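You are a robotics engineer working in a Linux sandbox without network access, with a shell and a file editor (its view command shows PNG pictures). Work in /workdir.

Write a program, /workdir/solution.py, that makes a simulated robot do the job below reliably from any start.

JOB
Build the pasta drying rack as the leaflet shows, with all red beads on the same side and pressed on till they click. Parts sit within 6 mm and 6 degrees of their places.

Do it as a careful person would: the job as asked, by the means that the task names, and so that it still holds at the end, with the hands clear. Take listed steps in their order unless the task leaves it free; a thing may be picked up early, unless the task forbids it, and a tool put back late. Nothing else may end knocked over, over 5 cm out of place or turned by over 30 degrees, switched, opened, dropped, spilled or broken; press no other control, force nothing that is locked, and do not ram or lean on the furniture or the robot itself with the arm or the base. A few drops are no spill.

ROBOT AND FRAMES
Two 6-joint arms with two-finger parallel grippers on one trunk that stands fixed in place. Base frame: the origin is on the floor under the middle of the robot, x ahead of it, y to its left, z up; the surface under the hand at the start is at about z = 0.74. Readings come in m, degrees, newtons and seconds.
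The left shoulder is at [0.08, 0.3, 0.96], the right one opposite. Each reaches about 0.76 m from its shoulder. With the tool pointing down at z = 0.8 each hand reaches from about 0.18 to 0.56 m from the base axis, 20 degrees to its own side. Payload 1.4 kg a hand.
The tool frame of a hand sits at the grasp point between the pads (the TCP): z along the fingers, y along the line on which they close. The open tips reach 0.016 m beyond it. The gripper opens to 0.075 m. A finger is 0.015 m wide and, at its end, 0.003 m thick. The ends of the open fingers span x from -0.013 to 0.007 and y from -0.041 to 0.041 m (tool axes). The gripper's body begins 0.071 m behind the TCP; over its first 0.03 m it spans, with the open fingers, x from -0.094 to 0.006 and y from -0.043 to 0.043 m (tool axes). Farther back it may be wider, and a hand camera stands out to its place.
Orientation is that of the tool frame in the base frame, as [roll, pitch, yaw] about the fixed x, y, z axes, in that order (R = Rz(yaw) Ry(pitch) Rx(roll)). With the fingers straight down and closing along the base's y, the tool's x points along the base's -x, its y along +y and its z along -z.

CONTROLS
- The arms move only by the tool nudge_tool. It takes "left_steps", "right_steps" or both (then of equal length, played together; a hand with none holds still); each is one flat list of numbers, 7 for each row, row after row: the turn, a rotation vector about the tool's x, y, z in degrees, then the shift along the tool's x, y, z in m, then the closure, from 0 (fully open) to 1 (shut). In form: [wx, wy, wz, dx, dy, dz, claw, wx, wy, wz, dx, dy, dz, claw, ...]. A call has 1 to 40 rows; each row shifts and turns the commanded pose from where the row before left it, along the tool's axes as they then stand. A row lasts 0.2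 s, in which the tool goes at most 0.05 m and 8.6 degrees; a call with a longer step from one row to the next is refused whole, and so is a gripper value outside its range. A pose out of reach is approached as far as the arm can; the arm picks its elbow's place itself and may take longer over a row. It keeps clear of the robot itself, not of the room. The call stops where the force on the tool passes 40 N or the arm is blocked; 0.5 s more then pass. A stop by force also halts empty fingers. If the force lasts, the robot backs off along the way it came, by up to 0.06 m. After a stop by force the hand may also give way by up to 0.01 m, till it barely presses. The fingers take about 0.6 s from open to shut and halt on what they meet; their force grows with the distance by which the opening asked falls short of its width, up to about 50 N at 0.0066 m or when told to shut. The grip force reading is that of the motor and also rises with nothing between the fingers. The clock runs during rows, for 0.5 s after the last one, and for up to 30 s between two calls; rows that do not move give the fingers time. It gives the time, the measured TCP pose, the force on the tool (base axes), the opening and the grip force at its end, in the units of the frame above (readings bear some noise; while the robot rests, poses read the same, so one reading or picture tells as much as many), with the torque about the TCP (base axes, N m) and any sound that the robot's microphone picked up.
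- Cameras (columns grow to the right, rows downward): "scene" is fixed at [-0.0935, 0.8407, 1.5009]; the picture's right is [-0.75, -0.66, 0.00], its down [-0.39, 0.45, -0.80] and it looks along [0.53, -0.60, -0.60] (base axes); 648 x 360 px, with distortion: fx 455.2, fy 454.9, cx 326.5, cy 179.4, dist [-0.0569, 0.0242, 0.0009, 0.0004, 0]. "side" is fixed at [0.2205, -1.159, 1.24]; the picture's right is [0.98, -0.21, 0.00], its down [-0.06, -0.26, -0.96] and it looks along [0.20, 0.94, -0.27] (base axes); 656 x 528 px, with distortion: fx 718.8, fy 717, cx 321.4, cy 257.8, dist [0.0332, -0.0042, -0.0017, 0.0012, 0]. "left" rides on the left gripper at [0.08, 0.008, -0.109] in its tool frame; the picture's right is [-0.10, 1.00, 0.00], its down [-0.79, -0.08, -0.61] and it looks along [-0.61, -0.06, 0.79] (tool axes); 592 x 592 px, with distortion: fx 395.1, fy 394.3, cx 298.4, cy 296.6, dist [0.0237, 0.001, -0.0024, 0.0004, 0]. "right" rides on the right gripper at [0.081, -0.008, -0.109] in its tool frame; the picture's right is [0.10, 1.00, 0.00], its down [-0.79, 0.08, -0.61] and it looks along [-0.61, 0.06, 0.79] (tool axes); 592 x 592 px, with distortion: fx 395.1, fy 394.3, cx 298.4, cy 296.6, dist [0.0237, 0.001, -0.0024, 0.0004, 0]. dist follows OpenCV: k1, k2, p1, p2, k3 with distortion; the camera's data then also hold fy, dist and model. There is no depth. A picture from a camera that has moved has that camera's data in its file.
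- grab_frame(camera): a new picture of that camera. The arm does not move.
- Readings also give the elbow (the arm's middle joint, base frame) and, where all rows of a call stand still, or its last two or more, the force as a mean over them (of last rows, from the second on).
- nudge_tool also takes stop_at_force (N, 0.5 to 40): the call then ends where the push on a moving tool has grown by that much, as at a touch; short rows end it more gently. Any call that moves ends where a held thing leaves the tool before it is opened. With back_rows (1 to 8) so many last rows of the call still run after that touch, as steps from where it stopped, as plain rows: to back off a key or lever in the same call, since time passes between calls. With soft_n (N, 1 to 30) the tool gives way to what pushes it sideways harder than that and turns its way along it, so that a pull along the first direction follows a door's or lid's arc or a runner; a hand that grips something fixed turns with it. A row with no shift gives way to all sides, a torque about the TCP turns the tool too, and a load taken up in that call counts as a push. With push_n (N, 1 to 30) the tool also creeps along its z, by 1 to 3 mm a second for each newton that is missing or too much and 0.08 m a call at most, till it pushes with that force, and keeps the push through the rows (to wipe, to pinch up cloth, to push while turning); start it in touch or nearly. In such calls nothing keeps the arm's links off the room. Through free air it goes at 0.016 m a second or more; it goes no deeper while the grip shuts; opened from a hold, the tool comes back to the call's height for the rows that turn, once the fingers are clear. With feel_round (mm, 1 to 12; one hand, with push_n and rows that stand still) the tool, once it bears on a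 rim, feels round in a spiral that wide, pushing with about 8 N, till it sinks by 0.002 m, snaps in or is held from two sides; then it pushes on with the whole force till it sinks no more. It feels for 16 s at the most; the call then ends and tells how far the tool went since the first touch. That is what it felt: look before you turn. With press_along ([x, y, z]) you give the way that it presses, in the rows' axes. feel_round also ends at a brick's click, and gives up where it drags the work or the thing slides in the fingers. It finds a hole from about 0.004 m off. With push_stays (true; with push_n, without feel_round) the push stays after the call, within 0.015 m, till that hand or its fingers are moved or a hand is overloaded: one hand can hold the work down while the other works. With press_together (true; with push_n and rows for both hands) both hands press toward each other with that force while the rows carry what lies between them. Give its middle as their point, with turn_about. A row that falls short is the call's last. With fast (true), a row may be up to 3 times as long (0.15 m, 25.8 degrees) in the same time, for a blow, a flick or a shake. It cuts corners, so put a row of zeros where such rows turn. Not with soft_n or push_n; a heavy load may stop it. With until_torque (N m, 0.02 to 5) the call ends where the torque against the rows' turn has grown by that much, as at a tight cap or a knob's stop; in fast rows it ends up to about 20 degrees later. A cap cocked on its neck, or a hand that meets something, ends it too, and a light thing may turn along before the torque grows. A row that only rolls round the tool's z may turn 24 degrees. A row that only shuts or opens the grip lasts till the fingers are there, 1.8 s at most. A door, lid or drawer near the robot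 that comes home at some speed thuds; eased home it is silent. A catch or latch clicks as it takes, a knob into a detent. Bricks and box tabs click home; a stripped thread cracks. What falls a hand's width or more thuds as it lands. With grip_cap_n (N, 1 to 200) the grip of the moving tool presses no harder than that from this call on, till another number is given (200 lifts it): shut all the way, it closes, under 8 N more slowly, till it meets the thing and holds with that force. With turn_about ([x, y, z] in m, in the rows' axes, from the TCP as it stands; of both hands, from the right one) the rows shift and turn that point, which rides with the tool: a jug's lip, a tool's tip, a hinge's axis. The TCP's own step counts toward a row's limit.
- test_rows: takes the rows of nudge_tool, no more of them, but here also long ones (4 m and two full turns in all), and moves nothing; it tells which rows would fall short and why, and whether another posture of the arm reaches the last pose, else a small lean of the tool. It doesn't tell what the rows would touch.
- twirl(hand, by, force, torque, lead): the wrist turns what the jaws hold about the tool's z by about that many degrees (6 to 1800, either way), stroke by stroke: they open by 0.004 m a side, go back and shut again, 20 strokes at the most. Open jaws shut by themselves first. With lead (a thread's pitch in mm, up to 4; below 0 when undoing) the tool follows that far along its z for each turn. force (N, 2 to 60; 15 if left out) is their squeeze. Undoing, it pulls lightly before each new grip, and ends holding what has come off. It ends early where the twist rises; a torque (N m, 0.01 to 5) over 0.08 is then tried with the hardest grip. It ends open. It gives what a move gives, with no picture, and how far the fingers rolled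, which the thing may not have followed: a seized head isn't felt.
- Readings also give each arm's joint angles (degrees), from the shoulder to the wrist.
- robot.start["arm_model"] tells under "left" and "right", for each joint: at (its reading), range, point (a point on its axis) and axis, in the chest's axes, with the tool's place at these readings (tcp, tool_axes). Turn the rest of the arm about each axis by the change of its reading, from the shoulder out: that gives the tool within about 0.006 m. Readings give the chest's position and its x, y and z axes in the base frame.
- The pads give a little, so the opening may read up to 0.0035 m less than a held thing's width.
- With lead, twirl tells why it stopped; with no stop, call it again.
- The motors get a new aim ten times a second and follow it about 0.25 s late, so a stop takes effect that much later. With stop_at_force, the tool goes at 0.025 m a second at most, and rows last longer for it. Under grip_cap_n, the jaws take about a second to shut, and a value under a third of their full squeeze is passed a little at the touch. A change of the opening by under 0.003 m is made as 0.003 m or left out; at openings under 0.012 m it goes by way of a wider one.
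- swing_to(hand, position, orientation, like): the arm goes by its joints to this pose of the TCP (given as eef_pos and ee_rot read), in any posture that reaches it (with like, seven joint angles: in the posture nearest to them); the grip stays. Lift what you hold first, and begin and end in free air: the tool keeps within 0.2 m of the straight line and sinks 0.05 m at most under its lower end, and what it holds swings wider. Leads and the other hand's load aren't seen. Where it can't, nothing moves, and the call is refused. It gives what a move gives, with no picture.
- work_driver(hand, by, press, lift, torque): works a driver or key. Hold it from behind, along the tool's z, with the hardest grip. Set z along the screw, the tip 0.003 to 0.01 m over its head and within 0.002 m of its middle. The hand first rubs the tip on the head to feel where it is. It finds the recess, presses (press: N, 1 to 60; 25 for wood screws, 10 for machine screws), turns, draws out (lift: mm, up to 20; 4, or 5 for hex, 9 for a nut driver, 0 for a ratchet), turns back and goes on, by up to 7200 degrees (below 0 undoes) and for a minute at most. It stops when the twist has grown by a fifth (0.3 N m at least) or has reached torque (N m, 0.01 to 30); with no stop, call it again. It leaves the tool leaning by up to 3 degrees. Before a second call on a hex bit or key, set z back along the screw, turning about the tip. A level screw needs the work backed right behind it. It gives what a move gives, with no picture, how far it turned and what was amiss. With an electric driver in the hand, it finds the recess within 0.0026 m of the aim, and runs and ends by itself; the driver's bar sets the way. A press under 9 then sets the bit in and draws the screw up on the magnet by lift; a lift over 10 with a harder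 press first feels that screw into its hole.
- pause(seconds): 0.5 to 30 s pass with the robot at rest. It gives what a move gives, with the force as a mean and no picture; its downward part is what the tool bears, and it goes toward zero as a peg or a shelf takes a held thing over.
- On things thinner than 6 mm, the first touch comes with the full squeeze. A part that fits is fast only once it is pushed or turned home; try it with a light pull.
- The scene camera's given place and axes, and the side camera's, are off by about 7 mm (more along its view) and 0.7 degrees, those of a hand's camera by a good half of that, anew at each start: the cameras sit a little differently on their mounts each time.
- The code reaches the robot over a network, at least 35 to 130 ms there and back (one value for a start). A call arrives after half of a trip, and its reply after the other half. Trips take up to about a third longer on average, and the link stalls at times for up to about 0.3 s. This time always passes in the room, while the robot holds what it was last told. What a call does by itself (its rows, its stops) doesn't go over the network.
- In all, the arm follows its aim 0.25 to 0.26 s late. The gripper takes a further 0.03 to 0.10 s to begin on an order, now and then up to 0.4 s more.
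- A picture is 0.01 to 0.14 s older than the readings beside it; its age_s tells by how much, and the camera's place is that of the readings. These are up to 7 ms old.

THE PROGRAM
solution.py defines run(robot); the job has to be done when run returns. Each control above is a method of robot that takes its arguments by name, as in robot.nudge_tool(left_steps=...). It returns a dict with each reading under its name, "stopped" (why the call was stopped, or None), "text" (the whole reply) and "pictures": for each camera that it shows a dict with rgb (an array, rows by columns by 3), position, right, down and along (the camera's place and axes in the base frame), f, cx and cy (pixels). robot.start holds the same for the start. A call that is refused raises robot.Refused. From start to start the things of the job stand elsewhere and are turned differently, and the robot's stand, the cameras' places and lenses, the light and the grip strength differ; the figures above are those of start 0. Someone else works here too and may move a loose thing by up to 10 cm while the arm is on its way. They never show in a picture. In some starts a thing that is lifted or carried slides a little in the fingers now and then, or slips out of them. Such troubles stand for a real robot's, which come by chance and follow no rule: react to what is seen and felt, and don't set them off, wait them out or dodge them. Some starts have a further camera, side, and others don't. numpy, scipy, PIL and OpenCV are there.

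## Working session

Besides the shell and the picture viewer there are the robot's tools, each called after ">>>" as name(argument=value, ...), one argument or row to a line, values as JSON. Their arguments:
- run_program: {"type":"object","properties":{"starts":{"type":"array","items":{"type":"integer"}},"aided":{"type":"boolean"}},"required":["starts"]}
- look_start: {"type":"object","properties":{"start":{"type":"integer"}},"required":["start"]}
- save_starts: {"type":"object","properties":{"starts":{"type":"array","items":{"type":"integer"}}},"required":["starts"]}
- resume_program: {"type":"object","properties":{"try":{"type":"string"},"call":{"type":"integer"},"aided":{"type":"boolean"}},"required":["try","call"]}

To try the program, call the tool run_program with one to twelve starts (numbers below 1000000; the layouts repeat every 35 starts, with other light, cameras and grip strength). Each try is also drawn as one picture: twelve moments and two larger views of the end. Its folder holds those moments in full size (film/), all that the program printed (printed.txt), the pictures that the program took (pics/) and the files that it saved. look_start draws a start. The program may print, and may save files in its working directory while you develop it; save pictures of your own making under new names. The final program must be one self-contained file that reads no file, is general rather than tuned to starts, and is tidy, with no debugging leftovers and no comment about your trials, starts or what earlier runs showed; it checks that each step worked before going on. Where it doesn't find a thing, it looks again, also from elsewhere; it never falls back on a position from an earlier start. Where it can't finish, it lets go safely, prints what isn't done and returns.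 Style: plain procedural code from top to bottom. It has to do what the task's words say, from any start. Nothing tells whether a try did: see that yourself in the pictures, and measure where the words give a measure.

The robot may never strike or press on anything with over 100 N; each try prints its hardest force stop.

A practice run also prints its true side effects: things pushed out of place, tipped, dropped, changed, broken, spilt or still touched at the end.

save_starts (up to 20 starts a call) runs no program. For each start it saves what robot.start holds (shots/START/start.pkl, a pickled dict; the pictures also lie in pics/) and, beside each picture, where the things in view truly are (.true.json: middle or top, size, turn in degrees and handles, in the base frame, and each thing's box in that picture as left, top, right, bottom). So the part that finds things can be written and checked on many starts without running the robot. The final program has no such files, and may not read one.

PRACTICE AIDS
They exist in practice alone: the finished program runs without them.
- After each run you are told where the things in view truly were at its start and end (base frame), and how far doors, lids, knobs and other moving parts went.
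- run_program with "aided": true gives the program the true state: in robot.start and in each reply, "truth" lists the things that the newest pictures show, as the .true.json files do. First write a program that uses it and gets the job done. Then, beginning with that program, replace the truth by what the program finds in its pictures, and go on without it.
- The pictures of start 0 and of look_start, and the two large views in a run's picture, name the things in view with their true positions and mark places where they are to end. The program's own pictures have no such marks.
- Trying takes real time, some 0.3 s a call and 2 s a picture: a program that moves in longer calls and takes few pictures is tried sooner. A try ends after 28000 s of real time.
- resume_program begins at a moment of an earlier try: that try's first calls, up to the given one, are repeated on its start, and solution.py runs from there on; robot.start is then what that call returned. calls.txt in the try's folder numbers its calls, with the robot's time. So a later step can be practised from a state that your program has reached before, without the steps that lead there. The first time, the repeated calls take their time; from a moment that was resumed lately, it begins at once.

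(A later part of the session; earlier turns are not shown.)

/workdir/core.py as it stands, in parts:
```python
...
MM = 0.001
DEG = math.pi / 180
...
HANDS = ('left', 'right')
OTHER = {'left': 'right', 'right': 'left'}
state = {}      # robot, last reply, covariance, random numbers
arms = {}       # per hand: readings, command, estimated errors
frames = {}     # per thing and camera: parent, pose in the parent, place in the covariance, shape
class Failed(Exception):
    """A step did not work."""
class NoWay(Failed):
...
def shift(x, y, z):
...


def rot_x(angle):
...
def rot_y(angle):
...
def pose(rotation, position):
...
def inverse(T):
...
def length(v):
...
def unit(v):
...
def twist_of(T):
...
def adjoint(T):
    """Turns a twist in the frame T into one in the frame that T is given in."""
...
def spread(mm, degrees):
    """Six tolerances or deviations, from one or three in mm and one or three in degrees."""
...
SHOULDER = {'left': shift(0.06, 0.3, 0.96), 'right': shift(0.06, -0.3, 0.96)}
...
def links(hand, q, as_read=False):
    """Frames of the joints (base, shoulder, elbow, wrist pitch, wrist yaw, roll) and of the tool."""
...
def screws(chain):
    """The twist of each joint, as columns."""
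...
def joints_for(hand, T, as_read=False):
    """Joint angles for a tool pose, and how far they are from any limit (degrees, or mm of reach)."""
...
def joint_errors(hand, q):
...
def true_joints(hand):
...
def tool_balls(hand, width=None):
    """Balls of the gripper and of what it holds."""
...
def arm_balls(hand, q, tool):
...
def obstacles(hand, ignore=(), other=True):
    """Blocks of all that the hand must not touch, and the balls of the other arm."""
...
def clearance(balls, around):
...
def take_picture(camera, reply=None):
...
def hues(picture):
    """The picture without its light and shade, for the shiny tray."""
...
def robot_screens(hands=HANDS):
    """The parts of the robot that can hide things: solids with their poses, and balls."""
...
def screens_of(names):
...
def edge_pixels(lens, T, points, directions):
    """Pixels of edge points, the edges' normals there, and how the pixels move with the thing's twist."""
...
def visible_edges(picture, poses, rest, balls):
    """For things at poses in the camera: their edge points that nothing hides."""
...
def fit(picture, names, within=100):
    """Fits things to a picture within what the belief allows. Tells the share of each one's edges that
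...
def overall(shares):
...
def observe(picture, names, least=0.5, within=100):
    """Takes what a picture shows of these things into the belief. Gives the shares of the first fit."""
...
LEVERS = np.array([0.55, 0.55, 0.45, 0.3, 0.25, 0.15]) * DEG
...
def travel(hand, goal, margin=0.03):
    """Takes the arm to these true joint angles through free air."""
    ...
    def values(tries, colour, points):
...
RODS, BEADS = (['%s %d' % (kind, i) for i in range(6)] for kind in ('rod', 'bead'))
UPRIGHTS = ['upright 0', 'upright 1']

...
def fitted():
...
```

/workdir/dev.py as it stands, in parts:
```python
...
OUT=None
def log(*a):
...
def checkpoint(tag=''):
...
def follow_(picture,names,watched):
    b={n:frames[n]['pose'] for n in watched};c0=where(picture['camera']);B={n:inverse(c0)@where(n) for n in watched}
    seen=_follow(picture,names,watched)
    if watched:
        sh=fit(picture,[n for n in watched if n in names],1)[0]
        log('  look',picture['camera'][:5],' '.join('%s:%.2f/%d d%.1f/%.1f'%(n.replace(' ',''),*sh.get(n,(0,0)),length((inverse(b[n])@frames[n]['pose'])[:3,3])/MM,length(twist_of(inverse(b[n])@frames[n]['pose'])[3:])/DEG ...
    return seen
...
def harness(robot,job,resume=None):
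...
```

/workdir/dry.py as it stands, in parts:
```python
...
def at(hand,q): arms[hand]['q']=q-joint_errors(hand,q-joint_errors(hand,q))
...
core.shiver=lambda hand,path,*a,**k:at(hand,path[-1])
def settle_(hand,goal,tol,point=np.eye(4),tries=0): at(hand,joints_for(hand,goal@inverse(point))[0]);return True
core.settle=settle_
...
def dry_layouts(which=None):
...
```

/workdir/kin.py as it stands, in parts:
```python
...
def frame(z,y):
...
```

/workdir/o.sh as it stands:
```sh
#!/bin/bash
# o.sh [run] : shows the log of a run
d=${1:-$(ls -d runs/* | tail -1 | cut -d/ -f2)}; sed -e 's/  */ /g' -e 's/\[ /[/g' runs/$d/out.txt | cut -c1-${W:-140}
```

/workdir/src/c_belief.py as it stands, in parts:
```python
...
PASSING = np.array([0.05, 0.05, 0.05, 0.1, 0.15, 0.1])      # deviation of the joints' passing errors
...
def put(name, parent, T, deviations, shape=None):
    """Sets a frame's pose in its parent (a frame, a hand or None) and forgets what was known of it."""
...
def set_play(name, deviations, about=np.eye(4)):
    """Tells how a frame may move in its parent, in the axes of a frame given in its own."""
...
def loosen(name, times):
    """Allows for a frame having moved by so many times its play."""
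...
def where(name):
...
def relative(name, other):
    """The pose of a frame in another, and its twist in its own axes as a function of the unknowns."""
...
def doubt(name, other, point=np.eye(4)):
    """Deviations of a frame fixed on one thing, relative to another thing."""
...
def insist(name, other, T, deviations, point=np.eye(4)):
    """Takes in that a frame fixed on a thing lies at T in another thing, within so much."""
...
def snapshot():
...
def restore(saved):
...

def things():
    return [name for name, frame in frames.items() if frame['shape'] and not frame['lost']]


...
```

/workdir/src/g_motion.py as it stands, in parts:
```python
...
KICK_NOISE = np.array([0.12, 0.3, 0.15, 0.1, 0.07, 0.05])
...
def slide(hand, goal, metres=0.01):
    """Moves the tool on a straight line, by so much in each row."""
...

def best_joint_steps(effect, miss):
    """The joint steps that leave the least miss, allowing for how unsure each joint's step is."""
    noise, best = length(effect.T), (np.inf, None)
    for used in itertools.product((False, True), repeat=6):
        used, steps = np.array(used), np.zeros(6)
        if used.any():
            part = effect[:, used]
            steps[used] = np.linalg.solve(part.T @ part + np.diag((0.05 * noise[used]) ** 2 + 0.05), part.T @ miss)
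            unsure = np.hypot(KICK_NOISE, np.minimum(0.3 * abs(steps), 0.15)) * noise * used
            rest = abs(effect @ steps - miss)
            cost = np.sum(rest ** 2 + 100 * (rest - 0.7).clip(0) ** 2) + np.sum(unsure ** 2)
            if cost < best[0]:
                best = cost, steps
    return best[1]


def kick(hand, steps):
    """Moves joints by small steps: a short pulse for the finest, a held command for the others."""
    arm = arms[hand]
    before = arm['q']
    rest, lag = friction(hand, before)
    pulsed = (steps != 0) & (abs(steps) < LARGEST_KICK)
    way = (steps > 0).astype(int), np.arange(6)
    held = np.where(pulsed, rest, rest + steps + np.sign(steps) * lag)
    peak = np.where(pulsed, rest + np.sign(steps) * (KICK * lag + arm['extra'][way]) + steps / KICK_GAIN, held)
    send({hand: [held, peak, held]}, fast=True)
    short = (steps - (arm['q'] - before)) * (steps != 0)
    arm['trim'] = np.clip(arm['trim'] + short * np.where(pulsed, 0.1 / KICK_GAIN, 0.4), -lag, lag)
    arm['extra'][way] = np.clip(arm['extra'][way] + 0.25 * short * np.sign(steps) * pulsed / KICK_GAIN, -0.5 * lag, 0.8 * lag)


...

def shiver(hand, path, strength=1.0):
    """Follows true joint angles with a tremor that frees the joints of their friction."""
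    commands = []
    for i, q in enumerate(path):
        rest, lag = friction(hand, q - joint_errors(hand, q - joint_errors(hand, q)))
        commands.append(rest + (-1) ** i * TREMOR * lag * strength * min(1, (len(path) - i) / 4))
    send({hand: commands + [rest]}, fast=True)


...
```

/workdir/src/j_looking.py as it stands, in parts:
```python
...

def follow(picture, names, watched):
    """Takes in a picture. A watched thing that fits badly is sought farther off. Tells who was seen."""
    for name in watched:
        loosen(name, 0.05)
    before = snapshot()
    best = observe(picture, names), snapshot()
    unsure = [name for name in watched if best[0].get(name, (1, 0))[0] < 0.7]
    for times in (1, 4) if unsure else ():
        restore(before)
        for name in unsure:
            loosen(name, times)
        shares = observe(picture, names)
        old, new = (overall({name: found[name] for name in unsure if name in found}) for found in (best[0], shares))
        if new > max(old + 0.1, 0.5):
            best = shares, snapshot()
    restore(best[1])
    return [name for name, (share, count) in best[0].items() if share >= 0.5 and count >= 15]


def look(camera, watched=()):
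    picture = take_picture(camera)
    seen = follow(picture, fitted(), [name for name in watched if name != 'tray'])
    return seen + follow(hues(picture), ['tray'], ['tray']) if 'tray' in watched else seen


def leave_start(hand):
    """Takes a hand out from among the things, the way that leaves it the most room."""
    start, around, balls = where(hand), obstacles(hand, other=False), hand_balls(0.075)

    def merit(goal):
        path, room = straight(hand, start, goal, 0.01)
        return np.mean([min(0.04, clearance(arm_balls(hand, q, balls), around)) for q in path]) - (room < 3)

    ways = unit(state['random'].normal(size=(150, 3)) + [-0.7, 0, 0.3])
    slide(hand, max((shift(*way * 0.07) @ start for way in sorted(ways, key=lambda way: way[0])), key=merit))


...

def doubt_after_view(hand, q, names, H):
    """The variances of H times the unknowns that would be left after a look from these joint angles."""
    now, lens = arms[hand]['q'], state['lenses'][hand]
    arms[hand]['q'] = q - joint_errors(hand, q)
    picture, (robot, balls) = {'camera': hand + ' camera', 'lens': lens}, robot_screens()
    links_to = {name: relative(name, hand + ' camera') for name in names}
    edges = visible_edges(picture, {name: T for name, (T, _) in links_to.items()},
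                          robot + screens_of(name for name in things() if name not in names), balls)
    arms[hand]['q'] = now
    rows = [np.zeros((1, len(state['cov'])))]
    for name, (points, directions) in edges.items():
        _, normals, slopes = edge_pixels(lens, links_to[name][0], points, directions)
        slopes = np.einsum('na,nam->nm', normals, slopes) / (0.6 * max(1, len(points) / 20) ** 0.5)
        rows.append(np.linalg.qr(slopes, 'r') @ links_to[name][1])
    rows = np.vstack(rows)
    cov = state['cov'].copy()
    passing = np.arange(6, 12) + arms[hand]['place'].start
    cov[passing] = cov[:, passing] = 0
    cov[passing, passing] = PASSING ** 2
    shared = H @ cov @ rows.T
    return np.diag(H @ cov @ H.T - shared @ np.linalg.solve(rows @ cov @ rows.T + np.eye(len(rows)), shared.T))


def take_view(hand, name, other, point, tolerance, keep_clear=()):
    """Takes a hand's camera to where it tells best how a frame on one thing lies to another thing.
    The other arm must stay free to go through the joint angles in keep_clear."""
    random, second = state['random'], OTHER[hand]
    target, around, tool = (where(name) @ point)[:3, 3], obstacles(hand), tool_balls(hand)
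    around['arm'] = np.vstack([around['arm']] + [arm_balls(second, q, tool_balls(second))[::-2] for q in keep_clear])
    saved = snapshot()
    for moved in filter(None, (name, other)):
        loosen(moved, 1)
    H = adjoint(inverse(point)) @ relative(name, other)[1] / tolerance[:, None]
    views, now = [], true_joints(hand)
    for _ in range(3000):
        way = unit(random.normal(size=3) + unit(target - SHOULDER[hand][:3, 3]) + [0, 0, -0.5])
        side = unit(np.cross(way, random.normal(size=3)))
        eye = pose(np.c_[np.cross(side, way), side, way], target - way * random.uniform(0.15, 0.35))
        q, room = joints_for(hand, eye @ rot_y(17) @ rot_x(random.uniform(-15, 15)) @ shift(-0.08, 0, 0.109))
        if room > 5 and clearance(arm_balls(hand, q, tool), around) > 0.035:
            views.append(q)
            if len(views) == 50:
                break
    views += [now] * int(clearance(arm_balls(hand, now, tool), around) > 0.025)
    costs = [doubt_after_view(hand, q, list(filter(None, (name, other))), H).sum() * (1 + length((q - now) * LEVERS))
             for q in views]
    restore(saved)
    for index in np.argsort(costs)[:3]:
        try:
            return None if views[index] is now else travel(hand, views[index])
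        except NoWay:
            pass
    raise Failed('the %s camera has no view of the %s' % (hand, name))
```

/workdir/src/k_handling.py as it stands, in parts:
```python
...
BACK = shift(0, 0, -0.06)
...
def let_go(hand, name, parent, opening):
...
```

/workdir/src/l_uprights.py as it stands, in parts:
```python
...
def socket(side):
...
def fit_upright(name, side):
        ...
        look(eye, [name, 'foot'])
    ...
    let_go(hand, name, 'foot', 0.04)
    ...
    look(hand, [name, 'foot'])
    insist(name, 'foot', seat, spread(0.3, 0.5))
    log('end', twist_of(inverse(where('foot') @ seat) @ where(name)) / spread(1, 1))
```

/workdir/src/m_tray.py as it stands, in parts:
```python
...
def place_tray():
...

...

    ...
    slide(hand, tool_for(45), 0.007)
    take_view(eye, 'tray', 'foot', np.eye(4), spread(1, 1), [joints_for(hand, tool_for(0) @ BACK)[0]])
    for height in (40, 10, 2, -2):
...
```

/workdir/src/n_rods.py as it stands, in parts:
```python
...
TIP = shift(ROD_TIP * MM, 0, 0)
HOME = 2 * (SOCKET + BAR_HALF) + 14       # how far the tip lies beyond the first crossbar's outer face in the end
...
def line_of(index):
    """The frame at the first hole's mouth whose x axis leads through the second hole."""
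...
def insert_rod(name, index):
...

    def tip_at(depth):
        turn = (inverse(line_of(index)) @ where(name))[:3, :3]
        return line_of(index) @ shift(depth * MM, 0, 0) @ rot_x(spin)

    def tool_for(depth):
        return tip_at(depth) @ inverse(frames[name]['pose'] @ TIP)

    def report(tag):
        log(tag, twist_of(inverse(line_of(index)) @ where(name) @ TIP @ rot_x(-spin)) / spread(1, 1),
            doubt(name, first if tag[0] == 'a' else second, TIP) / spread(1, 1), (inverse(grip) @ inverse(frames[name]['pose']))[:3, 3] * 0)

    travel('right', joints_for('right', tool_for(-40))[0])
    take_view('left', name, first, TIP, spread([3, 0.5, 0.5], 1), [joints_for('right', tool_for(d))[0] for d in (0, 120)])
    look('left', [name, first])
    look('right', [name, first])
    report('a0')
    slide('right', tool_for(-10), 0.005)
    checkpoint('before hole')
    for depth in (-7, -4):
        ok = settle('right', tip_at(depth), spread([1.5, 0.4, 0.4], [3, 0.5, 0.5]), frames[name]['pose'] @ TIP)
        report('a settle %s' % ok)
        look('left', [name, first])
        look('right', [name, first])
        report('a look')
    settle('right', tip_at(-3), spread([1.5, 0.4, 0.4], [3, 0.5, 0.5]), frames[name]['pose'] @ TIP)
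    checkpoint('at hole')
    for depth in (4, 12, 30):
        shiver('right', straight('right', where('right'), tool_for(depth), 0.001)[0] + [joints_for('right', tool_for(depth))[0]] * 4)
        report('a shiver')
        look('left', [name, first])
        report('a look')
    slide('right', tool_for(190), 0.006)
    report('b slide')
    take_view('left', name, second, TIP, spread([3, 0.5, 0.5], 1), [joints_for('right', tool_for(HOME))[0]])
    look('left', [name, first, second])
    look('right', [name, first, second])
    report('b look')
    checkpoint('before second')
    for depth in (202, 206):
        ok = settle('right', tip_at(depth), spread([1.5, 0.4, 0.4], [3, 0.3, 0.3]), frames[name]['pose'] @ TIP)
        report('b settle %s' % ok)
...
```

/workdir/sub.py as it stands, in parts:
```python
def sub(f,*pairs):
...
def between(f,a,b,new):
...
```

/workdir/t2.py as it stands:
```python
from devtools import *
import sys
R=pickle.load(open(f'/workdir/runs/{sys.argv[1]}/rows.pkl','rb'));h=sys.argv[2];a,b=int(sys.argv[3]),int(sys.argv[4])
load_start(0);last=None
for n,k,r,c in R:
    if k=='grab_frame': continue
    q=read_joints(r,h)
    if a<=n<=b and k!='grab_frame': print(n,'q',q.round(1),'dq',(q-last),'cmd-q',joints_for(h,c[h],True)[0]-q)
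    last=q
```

View /workdir/tmp/m.png

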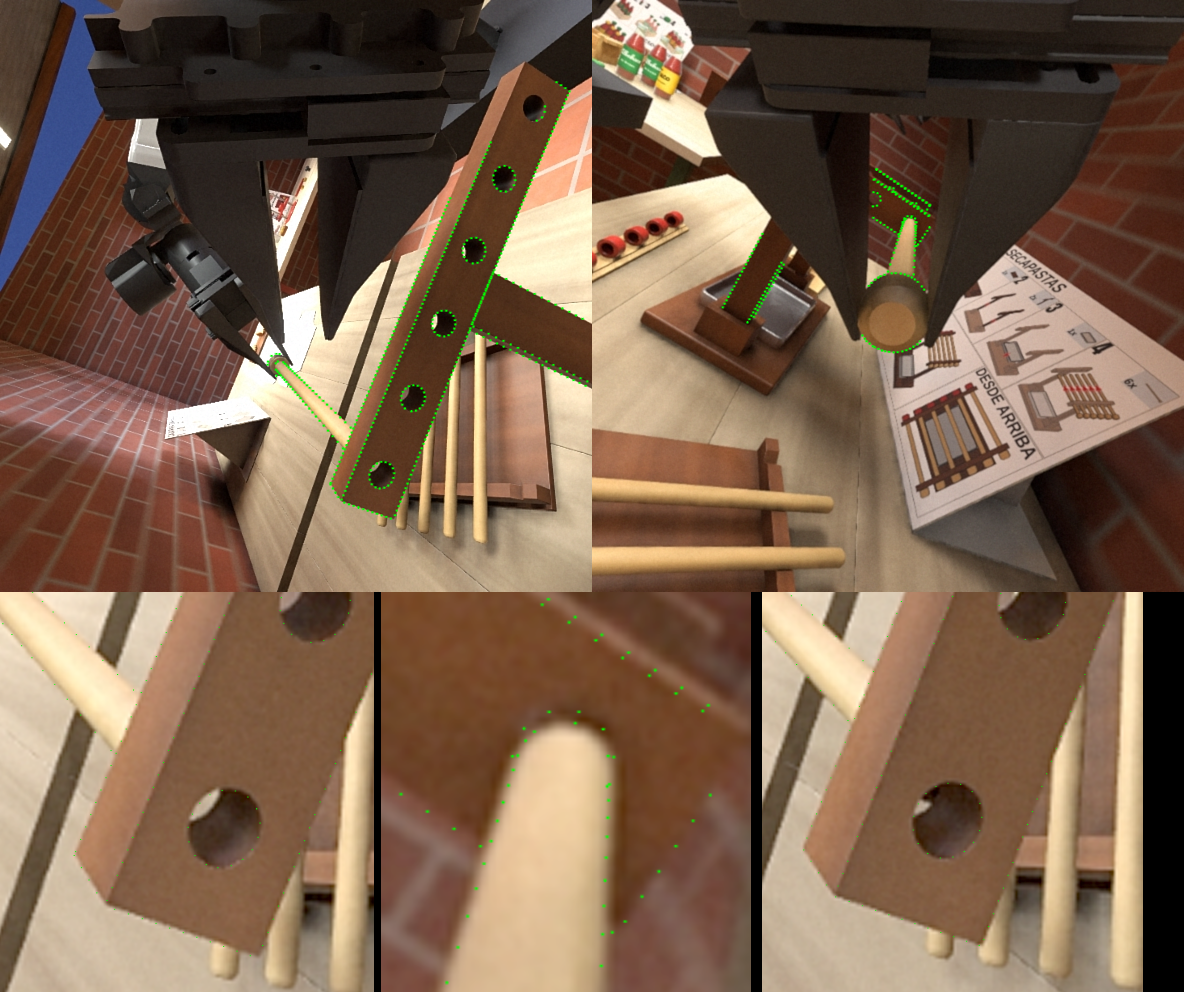

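```bash
cd /workdir && python - <<'E'
from sub import *
between('src/j_looking.py','def follow(','def leave_start','''def follow(picture, names, watched):
    """Takes in a picture. A watched thing that fits badly is sought farther off. Tells which ones are seen."""
    def share_of(name, shares):
        return overall({part: shares[part] for part in family(name) if part in shares})

    for name in watched:
        loosen(name, 0.05)
    before = snapshot()
    best = observe(picture, names), snapshot()
    loosened = []
    for name in watched:
        for times in (1, 4):
            old = share_of(name, best[0])
            if old < 0.66 and any(part in best[0] for part in family(name)):
                restore(before)
                for entry in loosened + [(name, times)]:
                    loosen(*entry)
                shares = observe(picture, names)
                if share_of(name, shares) > max(0.5, old + 0.13 + 0.02 * times):
                    best, loosened = (shares, snapshot()), loosened + [(name, times)]
    restore(best[1])
    return [name for name in watched if share_of(name, best[0]) >= 0.45]


def look(camera, watched=()):
    picture = take_picture(camera)
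    seen = follow(picture, fitted(), [name for name in watched if name != 'tray'])
    return seen + follow(hues(picture), ['tray'], ['tray']) if 'tray' in watched else seen


''')
between('src/j_looking.py','def doubt_after_view','def take_view','''def view_rows(hand, q, names):
    """What a look from these joint angles would tell, as rows of measurements of deviation 1."""
    now, lens = arms[hand]['q'], state['lenses'][hand]
    arms[hand]['q'] = q - joint_errors(hand, q)
    picture, (robot, balls) = {'camera': hand + ' camera', 'lens': lens}, robot_screens()
    links_to = {name: relative(name, hand + ' camera') for name in names}
    edges = visible_edges(picture, {name: T for name, (T, _) in links_to.items()},
                          robot + screens_of(name for name in things() if name not in names), balls)
    arms[hand]['q'] = now
    rows = [np.zeros((1, len(state['cov'])))]
    for name, (points, directions) in edges.items():
        _, normals, slopes = edge_pixels(lens, links_to[name][0], points, directions)
        slopes = np.einsum('na,nam->nm', normals, slopes) / (0.6 * max(1, len(points) / 20) ** 0.5)
        rows.append(np.linalg.qr(slopes, 'r') @ links_to[name][1])
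    return np.vstack(rows)


def doubt_left(H, rows):
    shared = H @ state['cov'] @ rows.T
    return np.trace(H @ state['cov'] @ H.T - shared @ np.linalg.solve(rows @ state['cov'] @ rows.T + np.eye(len(rows)), shared.T))


''')
between('src/j_looking.py','def take_view',None,'''def take_view(hand, name, other, point, tolerance, keep_clear=()):
    """Takes a hand's camera to where it tells best how a frame on one thing lies to another thing.
    The other hand must stay free to go through the poses in keep_clear."""
    random, second, names = state['random'], OTHER[hand], [name, other]
    target, around, tool = (where(name) @ point)[:3, 3], obstacles(hand), tool_balls(hand)
    around['arm'] = np.vstack([around['arm']] + [arm_balls(second, joints_for(second, T)[0], tool_balls(second))[::-2]
                                                 for T in keep_clear])
    views, now = [], true_joints(hand)
    for _ in range(4000):
        way = unit(random.normal(size=3) + unit(target - SHOULDER[hand][:3, 3]) + [0, 0, -0.5])
        side = unit(np.cross(way, random.normal(size=3)))
        eye = pose(np.c_[np.cross(side, way), side, way], target - way * random.uniform(0.15, 0.35))
        q, room = joints_for(hand, eye @ rot_y(17) @ rot_x(random.uniform(-15, 15)) @ shift(-0.08, 0, 0.109))
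        if room > 5 and len(views) < 50 and clearance(arm_balls(hand, q, tool), around) > 0.035:
            views.append(q)
    views += [now] * int(clearance(arm_balls(hand, now, tool), around) > 0.025)
    saved = snapshot()
    loosen(name, 1)
    loosen(frames[other]['parent'] or other, 1)
    for arm in arms.values():
        passing = np.arange(6, 12) + arm['place'].start
        state['cov'][passing, passing] += PASSING ** 2
    H = adjoint(inverse(point)) @ relative(name, other)[1] / tolerance[:, None]
    known = view_rows(second, true_joints(second), names)
    costs = [doubt_left(H, np.vstack([known, view_rows(hand, q, names)])) * (1 + length((q - now) * LEVERS)) for q in views]
    restore(saved)
    for index in np.argsort(costs)[:3]:
        try:
            return None if views[index] is now else travel(hand, views[index])
        except NoWay:
            pass
    raise Failed('the %s camera has no view of the %s' % (hand, name))


''')
sub('src/c_belief.py',("def things():",'''def family(name):
    """A frame and all that ride on it."""
    return [name] + [part for child, frame in frames.items() if frame['parent'] == name for part in family(child)]


def things():'''))
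sub('src/l_uprights.py',("[joints_for(hand, tool_for(0) @ BACK)[0]]","[tool_for(0) @ BACK]"),("""    insist(name, 'foot', seat, spread(0.3, 0.5))
""","""    insist(name, 'foot', seat, spread(0.3, 0.5))
    set_play(name, spread(0.1, 0.3))
"""))
sub('src/m_tray.py',("[joints_for(hand, tool_for(0) @ BACK)[0]]","[tool_for(0) @ BACK]"))
between('src/g_motion.py','def best_joint_steps','def kick','''def best_joint_steps(effect, miss):
    """The joint steps that leave the least miss, allowing for how unsure each joint's step is."""
    noise, best = length(effect.T), (np.inf, None)
    for used in itertools.product((False, True), repeat=6):
        used, steps = np.array(used), np.zeros(6)
        if used.any():
            part = effect[:, used]
            steps[used] = np.linalg.solve(part.T @ part + np.diag((0.05 * noise[used]) ** 2 + 0.05), part.T @ miss)
            unsure = np.hypot(KICK_NOISE, np.minimum(0.3 * abs(steps), 0.15)) * noise * used
            rest = abs(effect @ steps - miss)
            cost = np.sum(rest ** 2 + 100 * (rest - 0.7).clip(0) ** 2) + np.sum(unsure ** 2)
            if cost < best[0]:
                best = cost, steps
    return best[1]


''')
between('src/g_motion.py','def settle','def shiver','''def nudge_toward(hand, goal, tolerance, point):
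    chain = links(hand, true_joints(hand))
    back = inverse(chain[6] @ point)
    effect = adjoint(back) @ screws(chain) * DEG / tolerance[:, None]
    kick(hand, best_joint_steps(effect, twist_of(back @ goal) / tolerance))


def settle(hand, goal, tolerance, point=np.eye(4), tries=12):
    """Brings a frame fixed on the tool to a goal, within a tolerance in that frame's axes."""
    for left in range(tries, -1, -1):
        there = (abs(twist_of(inverse(where(hand) @ point) @ goal)) < tolerance).all()
        if there or not left:
            return there
        nudge_toward(hand, goal, tolerance, point)


''')
open('/workdir/src/k_handling.py','a').write('''def feed(hand, name, point, mouth, until, tolerance, watch):
    """Feeds a frame on the held thing along the x axis of the frame mouth(), till it is so many mm in.
    It advances in small steps and only while it is in line. Tells whether it got there."""
    stalled, last = 0, -np.inf
    for count in range(60):
        if count % 4 == 0:
            watch()
        miss = twist_of(inverse(mouth()) @ where(name) @ point)
        depth, off = miss[0] / MM, abs(miss[1:] / tolerance[1:]).max()
        log('    feed', miss / spread(1, 1), arms[hand]['trim'])
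        if depth > until:
            return True
        if off < 1.3 or (depth > 2 and length(miss[1:3]) < 1.5 * MM):
            stalled = stalled + 1 if depth < last + 0.7 else 0
            aim, last = depth + (2.5 if abs(depth) < 5 else 4), max(depth, last) if stalled else depth
        else:
            aim = depth if depth < -1 else -1.5
        if stalled == 5:
            break
        nudge_toward(hand, mouth() @ shift(aim * MM, 0, 0), tolerance, frames[name]['pose'] @ point)
    return False


''')
between('src/n_rods.py',"    def tip_at",None,'''    def tip_at(depth):
        return line_of(index) @ shift(depth * MM, 0, 0) @ rot_x(spin)

    def tool_for(depth):
        return tip_at(depth) @ inverse(frames[name]['pose'] @ TIP)

    def watch():
        for hand in HANDS:
            look(hand, [name, 'foot'])

    def report(tag):
        log(tag, twist_of(inverse(tip_at(0)) @ where(name) @ TIP) / spread(1, 1), doubt(name, first if tag[0] == 'a' else second, TIP) / spread(1, 1))

    travel('right', joints_for('right', tool_for(-40))[0])
    arms['left']['closure'] = 1.0
    take_view('left', name, first, TIP, spread([2, 0.5, 0.5], 1), [tool_for(d) for d in (0, 120)])
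    watch()
    report('a0')
    slide('right', tool_for(-10), 0.005)
    checkpoint('before hole')
    if not feed('right', name, TIP, lambda: tip_at(0), 10, spread([1, 0.5, 0.5], [5, 1, 1]), watch):
        raise Failed('first hole')
    watch()
    report('a in')
    checkpoint('in hole')
    for depth in (30, 110, 195):
        slide('right', tool_for(depth), 0.006)
        report('b slide')
        if depth > 150:
            take_view('left', name, second, TIP, spread([2, 0.5, 0.5], 1), [tool_for(HOME)])
        watch()
        report('b look')
    checkpoint('before second')
    if not feed('right', name, TIP, lambda: tip_at(210), 10, spread([1, 0.5, 0.5], [5, 0.25, 0.25]), watch):
        raise Failed('second hole')
    slide('right', tool_for(HOME - 8), 0.004)
    watch()
    report('b look')
    let_go('right', name, first, 0.034)
    slide('right', where('right') @ BACK)
    set_play(name, spread([5, 0.3, 0.3], [0, 0.2, 0.2]))
    watch()
    report('b end')


''')
sub('dev.py',("""        sh=fit(picture,[n for n in watched if n in names],1)[0]
""","""        sh=fit(picture,[m for n in watched for m in family(n) if m in names],1)[0];sh={n:(overall(x),sum(c for _,c in x.values())) for n in watched for x in [{m:sh[m] for m in family(n) if m in sh}]}
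"""),("    if watched:\n","    if watched and OUT:\n"))
E
./build.sh; cat > solution.py <<'E'
import sys
sys.path.insert(0,'/workdir')
from dev import *
def job():
    for n in UPRIGHTS: set_play(n, spread(0.1, 0.3))
    core.insert_rod('rod 5',0);checkpoint('rod')
def run(robot): harness(robot,job,'021_start26/ck_129.pkl')
E
sed -i "s/^    for n in UPR/    travel('left',PARK['left'])\n    for n in UPR/" solution.py; cat > t3.py <<'E'
from dry import *
for s in dry_layouts([26]):
    t=time.time()
    for n,side in (('upright 0',1),('upright 1',-1)): put(n,'foot',socket(side),spread(.3,.3))
    core.kick=lambda h,st:at(h,true_joints(h)+st)
    core.insert_rod('rod 5',0);print(time.time()-t)
E
python t3.py 2>&1 | tail -5
```

```text
4.336943626403809
```

>>> resume_program(
  try="021_start26",
  call=129,
  aided=true,
)

```text
start 26: the program ran to its end; ended at 474 s after 134 calls; force stops 0; side effects: tallarin rod is still touched; picture: runs/022_start26/film.png
truly, at the start (base frame, m): pasta rack foot middle [0.535, 0.07, 0.766], turned -99.0 degrees; flour tray middle [0.455, 0.516, 0.749], turned 112.0 degrees; rack upright middle [0.558, 0.335, 0.867], turned -99.0 degrees; rack upright middle [0.548, 0.272, 0.867], turned -99.0 degrees; drying rod middle [0.528, -0.192, 0.763], turned -71.0 degrees; drying rod middle [0.542, -0.23, 0.763], turned -71.0 degrees; drying rod middle [0.555, -0.268, 0.763], turned -71.0 degrees; drying rod middle [0.568, -0.306, 0.763], turned -71.0 degrees; drying rod middle [0.581, -0.343, 0.763], turned -71.0 degrees; drying rod middle [0.594, -0.381, 0.763], turned -71.0 degrees; end bead middle [0.354, 0.197, 0.757], turned -179.0 degrees; end bead middle [0.355, 0.143, 0.757], turned -179.0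 degrees; end bead middle [0.357, 0.089, 0.757], turned -179.0 degrees; end bead middle [0.358, 0.035, 0.757], turned -179.0 degrees; end bead middle [0.359, -0.019, 0.757], turned -179.0 degrees; end bead middle [0.362, -0.073, 0.757], turned 2.0 degrees
truly, at the end (base frame, m): pasta rack foot middle [0.535, 0.07, 0.766], turned -99.0 degrees; flour tray middle [0.464, 0.52, 0.749], turned 112.0 degrees; rack upright middle [0.519, -0.033, 0.873], turned -98.0 degrees; rack upright middle [0.551, 0.174, 0.873], turned -99.0 degrees; drying rod middle [0.597, -0.19, 0.975], turned 6.0 degrees; drying rod middle [0.545, -0.23, 0.763], turned -70.0 degrees; drying rod middle [0.555, -0.269, 0.763], turned -70.0 degrees; drying rod middle [0.569, -0.307, 0.763], turned -70.0 degrees; drying rod middle [0.582, -0.344, 0.763], turned -70.0 degrees; drying rod middle [0.595, -0.382, 0.763], turned -70.0 degrees; end bead middle [0.354, 0.197, 0.757], turned -179.0 degrees; end bead middle [0.355, 0.143, 0.757], turned -179.0 degrees; end bead middle [0.357, 0.089, 0.757], turned -179.0 degrees; end bead middle [0.358, 0.035, 0.757], turned -179.0 degrees; end bead middle [0.359, -0.019, 0.757], turned -179.0 degrees; end bead middle [0.362, -0.073, 0.757], turned 2.0 degrees
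```

```bash
cd /workdir && ./o.sh | tail -n +8
```

```text
172 look right rod5:0.89/67 d3.9/0.3 foot:0.62/270 d0.1/0.0
172 a0 [-39.13 -0.81 -7.17 -0.81 1.43 0.84] [0.79 0.38 1.05 1.63 0.27 0.14]
173 CK before hole t=380 cpu=11
174 look left rod5:0.86/66 d0.2/0.3 foot:0.76/362 d0.0/0.0
175 look right rod5:0.92/66 d0.1/0.2 foot:0.64/285 d0.1/0.0
175 feed [-19.53 0.43 -9.74 0.07 1.38 0.37] [0. 0. 0. 0. 0. 0.]
176 feed [-25.45 -1.01 -2.01 -1.66 0.49 1.45] [0.15 0. 0. 0. 0.3 0.56]
177 feed [-25. 2.9 0.59 0.46 0.36 0.88] [0.17 0. 0. -0.47 0.39 0.7 ]
178 feed [-25.43 -4.98 4.04 -0.02 0.52 0.36] [0.17 0. 0. -0.47 0.46 0.7 ]
180 look left rod5:0.62/42 d0.1/0.0 foot:0.79/363 d0.1/0.0
181 look right rod5:0.90/67 d0.2/0.1 foot:0.65/279 d0.1/0.0
181 feed [-25.29 -4.71 3.9 0.65 0.57 0.04] [0.17 0. 0.44 -0.47 0.46 0.7 ]
182 feed [-25.31 -5.11 3.72 0.92 0.58 -0.21] [0.17 0. 0.87 -0.47 0.46 0.7 ]
183 feed [-25.31 -4.1 2.59 1.43 0.59 -0.5 ] [0.17 0. 0.94 -0.47 0.46 0.7 ]
184 feed [-25.29 -4.08 2.62 1.64 0.59 -0.64] [0.17 0. 0.94 -0.47 0.46 0.69]
186 look left rod5:0.79/56 d0.1/0.1 foot:0.78/366 d0.0/0.0
187 look right rod5:0.74/68 d0.1/0.1 foot:0.65/282 d0.1/0.0
187 feed [-25.22 -1.8 0.38 2.26 0.74 -0.74] [0.17 0. 0.94 -0.47 0.46 0.69]
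188 feed [-25.61 0.81 0.41 1.66 0.85 0.13] [0.17 0. 0.94 -0.47 0.49 0.7 ]
189 feed [-25.6 1.13 0.55 1.85 0.85 0.06] [0.17 0. 0.94 -0.47 0.49 0.7 ]
190 feed [-25.65 1.62 0.88 1.5 0.86 0.41] [0.17 0. 0.94 -0.59 0.49 0.7 ]
192 look left rod5:0.77/56 d0.0/0.2 foot:0.77/368 d0.0/0.0
193 look right rod5:0.75/68 d0.1/0.1 foot:0.61/284 d0.1/0.0
193 feed [-25.66 0.86 0.33 2.06 0.93 -0.01] [0.17 0. 0.94 -0.59 0.49 0.7 ]
194 feed [-25.66 0.31 0.52 2.1 0.93 -0.1 ] [0.17 0. 0.94 -0.59 0.49 0.7 ]
195 feed [-24.08 -0.49 0.99 1.7 0.85 0.07] [0.16 0. 0.94 -0.88 0.49 0.7 ]
196 feed [-24.1 -0.66 0.84 1.84 0.86 -0.06] [0.16 0. 0.94 -0.88 0.49 0.7 ]
198 look left rod5:0.89/57 d0.0/0.1 foot:0.79/370 d0.0/0.0
199 look right rod5:0.80/69 d0.1/0.1 foot:0.63/290 d0.0/0.0
199 feed [-22.29 0.49 0.95 2.04 0.83 0.12] [0.16 0. 0.94 -0.88 0.49 0.7 ]
200 feed [-22.29 -0.23 0.58 2.36 0.84 -0.24] [0.16 0. 0.94 -0.88 0.49 0.7 ]
201 feed [-20.46 0.94 -1.56 2.64 1.17 -0.15] [0.16 0. 0.94 -0.88 0.57 0.7 ]
202 feed [-20.49 0.12 -1.52 2.69 1.18 -0.31] [0.14 0. 0.94 -0.88 0.64 0.67]
204 look left rod5:0.83/55 d0.1/0.1 foot:0.75/372 d0.0/0.0
205 look right rod5:0.89/69 d0.1/0.1 foot:0.65/284 d0.0/0.0
205 feed [-19.86 -1.33 0.42 2.63 1.01 -0.39] [0.14 0. 0.94 -0.88 0.67 0.67]
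206 feed [-19.51 -1.39 1.4 2.63 0.86 -0.36] [0.14 0. 0.94 -0.88 0.65 0.67]
207 feed [-19.47 0.58 0.83 3. 0.85 -0.36] [0.14 0. 0.94 -0.88 0.65 0.7 ]
208 feed [-19.49 -0.92 1.49 2.89 0.86 -0.46] [0.14 0. 0.94 -0.88 0.63 0.7 ]
210 look left rod5:0.86/59 d0.0/0.1 foot:0.77/374 d0.0/0.0
211 look right rod5:0.81/69 d0.0/0.1 foot:0.66/288 d0.0/0.0
211 feed [-19.95 0.43 -1.85 3.05 1.03 -0.52] [0.14 0. 0.88 -0.83 0.63 0.7 ]
212 feed [-18.95 -0.11 0.19 2.97 0.69 -0.53] [0.12 0. 0.88 -0.83 0.63 0.7 ]
213 feed [-18.41 -0.78 0.1 3.19 0.69 -0.77] [0.16 0. 0.88 -0.83 0.62 0.7 ]
214 feed [-18.49 -0.2 0.17 2.95 0.71 -0.51] [0.16 0. 0.88 -0.83 0.62 0.7 ]
216 look left rod5:0.83/59 d0.0/0.1 foot:0.79/375 d0.0/0.0
217 look right rod5:0.74/69 d0.1/0.1 foot:0.63/294 d0.1/0.0
217 feed [-12.59 2.51 -0.98 3.23 0.98 -0.12] [0.08 0. 0.88 -0.83 0.66 0.7 ]
218 feed [-13.48 0.78 -1.2 2.96 1.01 -0.22] [0.08 0. 0.88 -0.9 0.7 0.7 ]
219 feed [-13.86 0.2 -0.59 2.96 0.89 -0.31] [0.08 0. 0.88 -0.9 0.7 0.7 ]
220 feed [-13.44 -0.42 -0.39 3.09 0.87 -0.49] [0.1 0. 0.88 -0.9 0.7 0.7 ]
222 look left rod5:0.89/59 d0.0/0.1 foot:0.80/374 d0.1/0.0
223 look right rod5:0.77/69 d0.0/0.2 foot:0.67/298 d0.1/0.0
223 feed [-6.49 1.78 2.21 3.34 0.37 -0.21] [0.1 0. 0.88 -0.9 0.67 0.7 ]
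224 feed [-7.51 -1.26 0.34 2.61 0.71 -0.2 ] [0.17 0. 0.88 -0.88 0.69 0.7 ]
225 feed [-7.66 1.68 0.18 2.33 0.75 0.45] [0.17 0. 0.88 -0.88 0.69 0.7 ]
226 feed [-7.12 0.43 0.41 2.61 0.73 0.09] [0.17 0. 0.88 -0.88 0.69 0.7 ]
228 look left rod5:0.89/59 d0.0/0.1 foot:0.77/376 d0.0/0.0
229 look right rod5:0.73/69 d0.0/0.1 foot:0.63/298 d0.1/0.0
229 feed [-5.3 0.37 -1.78 3.01 1.14 -0.11] [0.17 0. 0.88 -0.88 0.72 0.7 ]
230 feed [-4.42 -0.38 0.24 2.91 0.83 -0.13] [0.19 0. 0.88 -0.88 0.7 0.7 ]
231 feed [-1.5 0.09 0.99 3.09 0.67 -0.13] [0.13 0. 0.88 -0.88 0.7 0.7 ]
232 feed [-2.04 0.07 0.21 3.08 0.85 -0.13] [0.13 0. 0.88 -0.88 0.71 0.7 ]
234 look left rod5:0.92/58 d0.0/0.1 foot:0.80/377 d0.0/0.0
235 look right rod5:0.74/64 d0.1/0.1 foot:0.62/304 d0.0/0.0
235 feed [1.89 2.15 0.36 3.23 0.86 0.15] [0.11 0. 0.88 -0.88 0.7 0.7 ]
236 feed [-7.19 -3.12 -2.54 3.19 1.34 -0.76] [0.29 0. 0.88 -0.88 0.72 0.7 ]
237 feed [-5.2 2.31 1.3 2.17 0.62 0.8 ] [0.25 0. 0.88 -0.88 0.66 0.7 ]
238 feed [-5.63 0.92 0.41 2.45 0.78 0.39] [0.25 0. 0.88 -0.88 0.69 0.7 ]
240 look left rod5:0.84/57 d0.0/0.1 foot:0.79/377 d0.0/0.0
241 look right rod5:0.73/69 d0.0/0.1 foot:0.65/302 d0.0/0.0
241 feed [-5.88 -0.55 -0.15 2.67 0.9 0.03] [0.25 0. 0.88 -0.88 0.69 0.69]
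242 feed [3.38 3.4 2.29 2.95 0.49 0.57] [0.14 0. 0.88 -0.88 0.67 0.7 ]
243 feed [-7.15 -2.88 -1.48 2.95 1.14 -0.53] [0.23 0. 0.88 -0.88 0.66 0.7 ]
244 feed [-6.89 2.18 -0.96 2.01 1.06 0.91] [0.23 0. 0.88 -0.88 0.67 0.7 ]
246 look left rod5:0.89/58 d0.0/0.0 foot:0.78/379 d0.0/0.0
247 look right rod5:0.77/68 d0.1/0.1 foot:0.63/299 d0.0/0.0
247 feed [-4.52 1.28 0.81 2.33 0.76 0.56] [0.23 0. 0.88 -0.88 0.68 0.7 ]
248 feed [-4.61 0.19 0.35 2.59 0.8 0.2 ] [0.23 0. 0.88 -0.88 0.7 0.7 ]
249 feed [-3.65 0.58 -0.71 2.78 1.01 0.16] [0.22 0. 0.88 -0.88 0.73 0.7 ]
250 feed [-3.29 0.23 -0.05 2.72 0.99 0.19] [0.22 0. 0.88 -0.88 0.74 0.7 ]
252 look left rod5:0.87/57 d0.0/0.1 foot:0.78/379 d0.0/0.0
253 look right rod5:0.81/68 d0.0/0.1 foot:0.62/303 d0.1/0.0
253 feed [-0.82 -0.13 0.81 2.91 0.95 0.08] [0.26 0. 0.94 -0.88 0.74 0.7 ]
254 feed [-0.84 -0.53 0.61 3.04 0.96 -0.09] [0.26 0. 0.94 -0.88 0.74 0.7 ]
255 feed [0.86 -0.84 0.46 3.44 0.88 -0.37] [0.25 0. 0.94 -0.88 0.74 0.7 ]
256 feed [0.51 2.83 0.76 2.7 0.86 0.7 ] [0.23 0. 0.94 -0.88 0.75 0.7 ]
258 look left rod5:0.82/57 d0.0/0.0 foot:0.80/380 d0.0/0.0
259 look right rod5:0.80/69 d0.0/0.1 foot:0.68/299 d0.1/0.0
259 feed [-2.75 0.17 -0.4 2.77 1.08 0.16] [0.22 0. 0.94 -0.88 0.75 0.7 ]
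260 feed [-2.58 -0.76 -0.33 2.96 1.08 -0.09] [0.29 0. 0.94 -0.88 0.75 0.7 ]
261 feed [-2.2 0.1 -0.04 2.78 1.05 0.18] [0.29 0. 0.94 -0.88 0.76 0.7 ]
262 feed [0.84 -2.65 5.17 2.05 0.02 0.23] [0.29 0. 0.94 -0.91 0.71 0.7 ]
263 Traceback (most recent call last):
 File "/workdir/dev.py", line 55, in harness
 try: job()
 ~~~^^
 File "solution.py", line 7, in job
 core.insert_rod('rod 5',0);checkpoint('rod')
 ~~~~~~~~~~~~~~~^^^^^^^^^^^
 File "/workdir/core.py", line 1524, in insert_rod
 raise Failed('first hole')
core.Failed: first hole

263 CK end t=474 cpu=27
```

```bash
cd /workdir && for r in 019 021 022; do echo $r; head -2 runs/${r}_start26/calls.txt; tail -1 runs/${r}_start26/calls.txt; grep -E "^(96|97|129|130) " runs/${r}_start26/calls.txt; done; ./o.sh | head -8
```

```text
019
1 5.1 s nudge_tool
2 5.2 s grab_frame
118 247.4 s grab_frame
96 197.8 s grab_frame
97 208.3 s nudge_tool
021
1 5.1 s nudge_tool
2 5.2 s grab_frame
214 456.4 s grab_frame
96 197.8 s grab_frame
97 207.4 s nudge_tool
129 289.0 s grab_frame
130 299.4 s nudge_tool
022
1 5.1 s nudge_tool
2 5.2 s grab_frame
263 473.6 s nudge_tool
96 197.8 s grab_frame
97 207.4 s nudge_tool
129 289.0 s grab_frame
130 299.4 s nudge_tool
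131 plan 1.576197100781665 35 -30
133 look right rod5:0.82/96 d0.1/0.0
135 look right rod5:0.76/82 d0.1/0.0
152 look right rod5:0.66/85 d2.3/0.1
165 width 0.0215 [0.41 -5.87 0.31 -0.5 -0.02 0.01] [0.18 -5.19 0.21 -0.82 -0.05 -0.32]
167 look right rod5:0.62/67 d1.3/1.8
171 look left rod5:0.92/57 d0.3/0.1 foot:0.73/361 d0.3/0.0
172 look right rod5:0.89/67 d3.9/0.3 foot:0.62/270 d0.1/0.0
```

```bash
cd /workdir && python t2.py 021_start26 right 125 140 | sed 's/  */ /g'; echo; python t2.py 022_start26 right 130 140| sed 's/  */ /g'; python t2.py 022_start26 right 180 186| sed 's/  */ /g'; echo;python t2.py 021_start26 right 151 160| sed 's/  */ /g'
```

```text
125 q [ 19.3 17.1 105. 18.5 35.1 -48.2] dq [ 0.02 0.02 -0.08 0.01 -0. -0.01] cmd-q [ 0.23 1.23 -1.07 -0.74 1.02 -0.45]
126 q [ 19.3 17.1 105. 18.5 35.2 -48.2] dq [-0.03 0. -0.01 -0.02 0.03 -0. ] cmd-q [ 0.26 1.23 -1.07 -0.72 0.99 -0.45]
127 q [ 19.3 17.1 105. 18.5 35.2 -48.2] dq [ 0.01 0.02 -0.06 0.02 0.01 -0.03] cmd-q [ 0.25 1.2 -1.01 -0.73 0.98 -0.42]
130 q [ 19.4 17.3 104.8 18.4 35.2 -48.2] dq [ 0.08 0.17 -0.21 -0.09 0.03 0.02] cmd-q [ 0.17 1.03 -0.8 -0.64 0.95 -0.44]
131 q [ 19.4 17.3 104.7 18.4 35.2 -48.2] dq [ 0.03 0.02 -0.06 0. -0.01 -0.01] cmd-q [ 0.14 1.02 -0.74 -0.64 0.96 -0.43]
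133 q [ 7.9 4.8 145.4 -7. 7.8 -8.6] dq [-11.51 -12.48 40.75 -25.35 -27.39 39.57] cmd-q [-0.59 -1.41 1.12 -1.26 -0.51 0.51]
135 q [ 8. 13.3 144.1 -14.4 7.4 -8.1] dq [ 0.14 8.42 -1.35 -7.4 -0.42 0.53] cmd-q [ 0.11 0.86 -1.19 -0.72 -0.8 0.56]
137 q [ 8.4 20.9 141.6 -19.6 6.9 -7.4] dq [ 0.39 7.59 -2.52 -5.25 -0.48 0.68] cmd-q [ 0.6 1.07 -1.28 -0.52 -0.7 0.43]
138 q [ 8.4 20.7 141.4 -19.8 8.1 -7.9] dq [-0.04 -0.17 -0.13 -0.19 1.25 -0.49] cmd-q [0.04 0.04 0.02 0.19 0.83 0.49]
139 q [ 8.3 21.3 141.4 -19.8 8.6 -8.2] dq [-0.05 0.65 -0.06 -0.02 0.44 -0.27] cmd-q [ 0.06 -0.77 -0.06 0.01 -0.43 0.27]
140 q [ 8.4 20.9 141.4 -19.9 8.1 -8.2] dq [ 0.04 -0.43 0.05 -0.08 -0.44 -0.01] cmd-q [-0.03 0.24 -0.18 0.08 0.39 0.01]

182 q [-11.4 27.5 76.3 46.7 36. -90.2] dq [ 0.04 0.02 0.01 0.09 -0.01 0.29] cmd-q [ 0.13 -0.21 2.25 -0.64 0.58 0.43]
183 q [-11.5 27.4 76.7 46.7 36. -89.9] dq [-0.04 -0.01 0.31 0.02 -0.02 0.34] cmd-q [ 0.21 -0.19 2.33 -0.57 0.58 0.37]
184 q [-11.5 27.4 76.7 46.8 36. -89.7] dq [-0.01 -0.01 0.01 0.11 0.01 0.16] cmd-q [ 0.18 -0.2 2.42 -0.68 0.57 0.55]
185 q [-11.5 27.4 77.2 46.8 36. -89.7] dq [-0.01 0.01 0.49 0. 0.01 0.01] cmd-q [ 0.19 -0.19 0.25 -0.55 0.56 0.7 ]

151 q [ -8.7 27. 79.5 41.7 36.4 -89.7] dq [ 0.58 0. 0.1 -1.07 0.11 -0.07] cmd-q [ 0.48 -0.19 -0.3 -0.79 -0.01 0.09]
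152 q [ -8.6 27. 79.5 41.8 36.6 -89.7] dq [ 0.07 -0.01 -0.01 0.08 0.23 0.01] cmd-q [-0.01 -0.2 -0.15 -0.1 -0.08 0.01]
153 q [ -8.6 27. 79.5 41.8 36.8 -89.7] dq [ 0.05 0. 0.01 0.02 0.14 -0.03] cmd-q [ 0.03 -0.21 -0.17 -0.05 0.04 0.06]
158 q [ -7.4 26.4 81.1 40.9 36. -88.1] dq [ 1.17 -0.54 1.53 -0.9 -0.71 1.61] cmd-q [ 0.19 -0.68 -0.25 -0.56 -0.09 0.38]
160 q [ -6.4 26. 81.9 39.7 34.6 -86.4] dq [ 1. -0.44 0.88 -1.22 -1.45 1.68] cmd-q [ 0.52 -0.16 -1.11 -0.12 0.66 0.06]Traceback (most recent call last):
  File "/workdir/t2.py", line 8, in <module>
    if a<=n<=b and k!='grab_frame': print(n,'q',q.round(1),'dq',(q-last),'cmd-q',joints_for(h,c[h],True)[0]-q)
                                                                 ~^~~~~
TypeError: unsupported operand type(s) for -: 'float' and 'NoneType'
```

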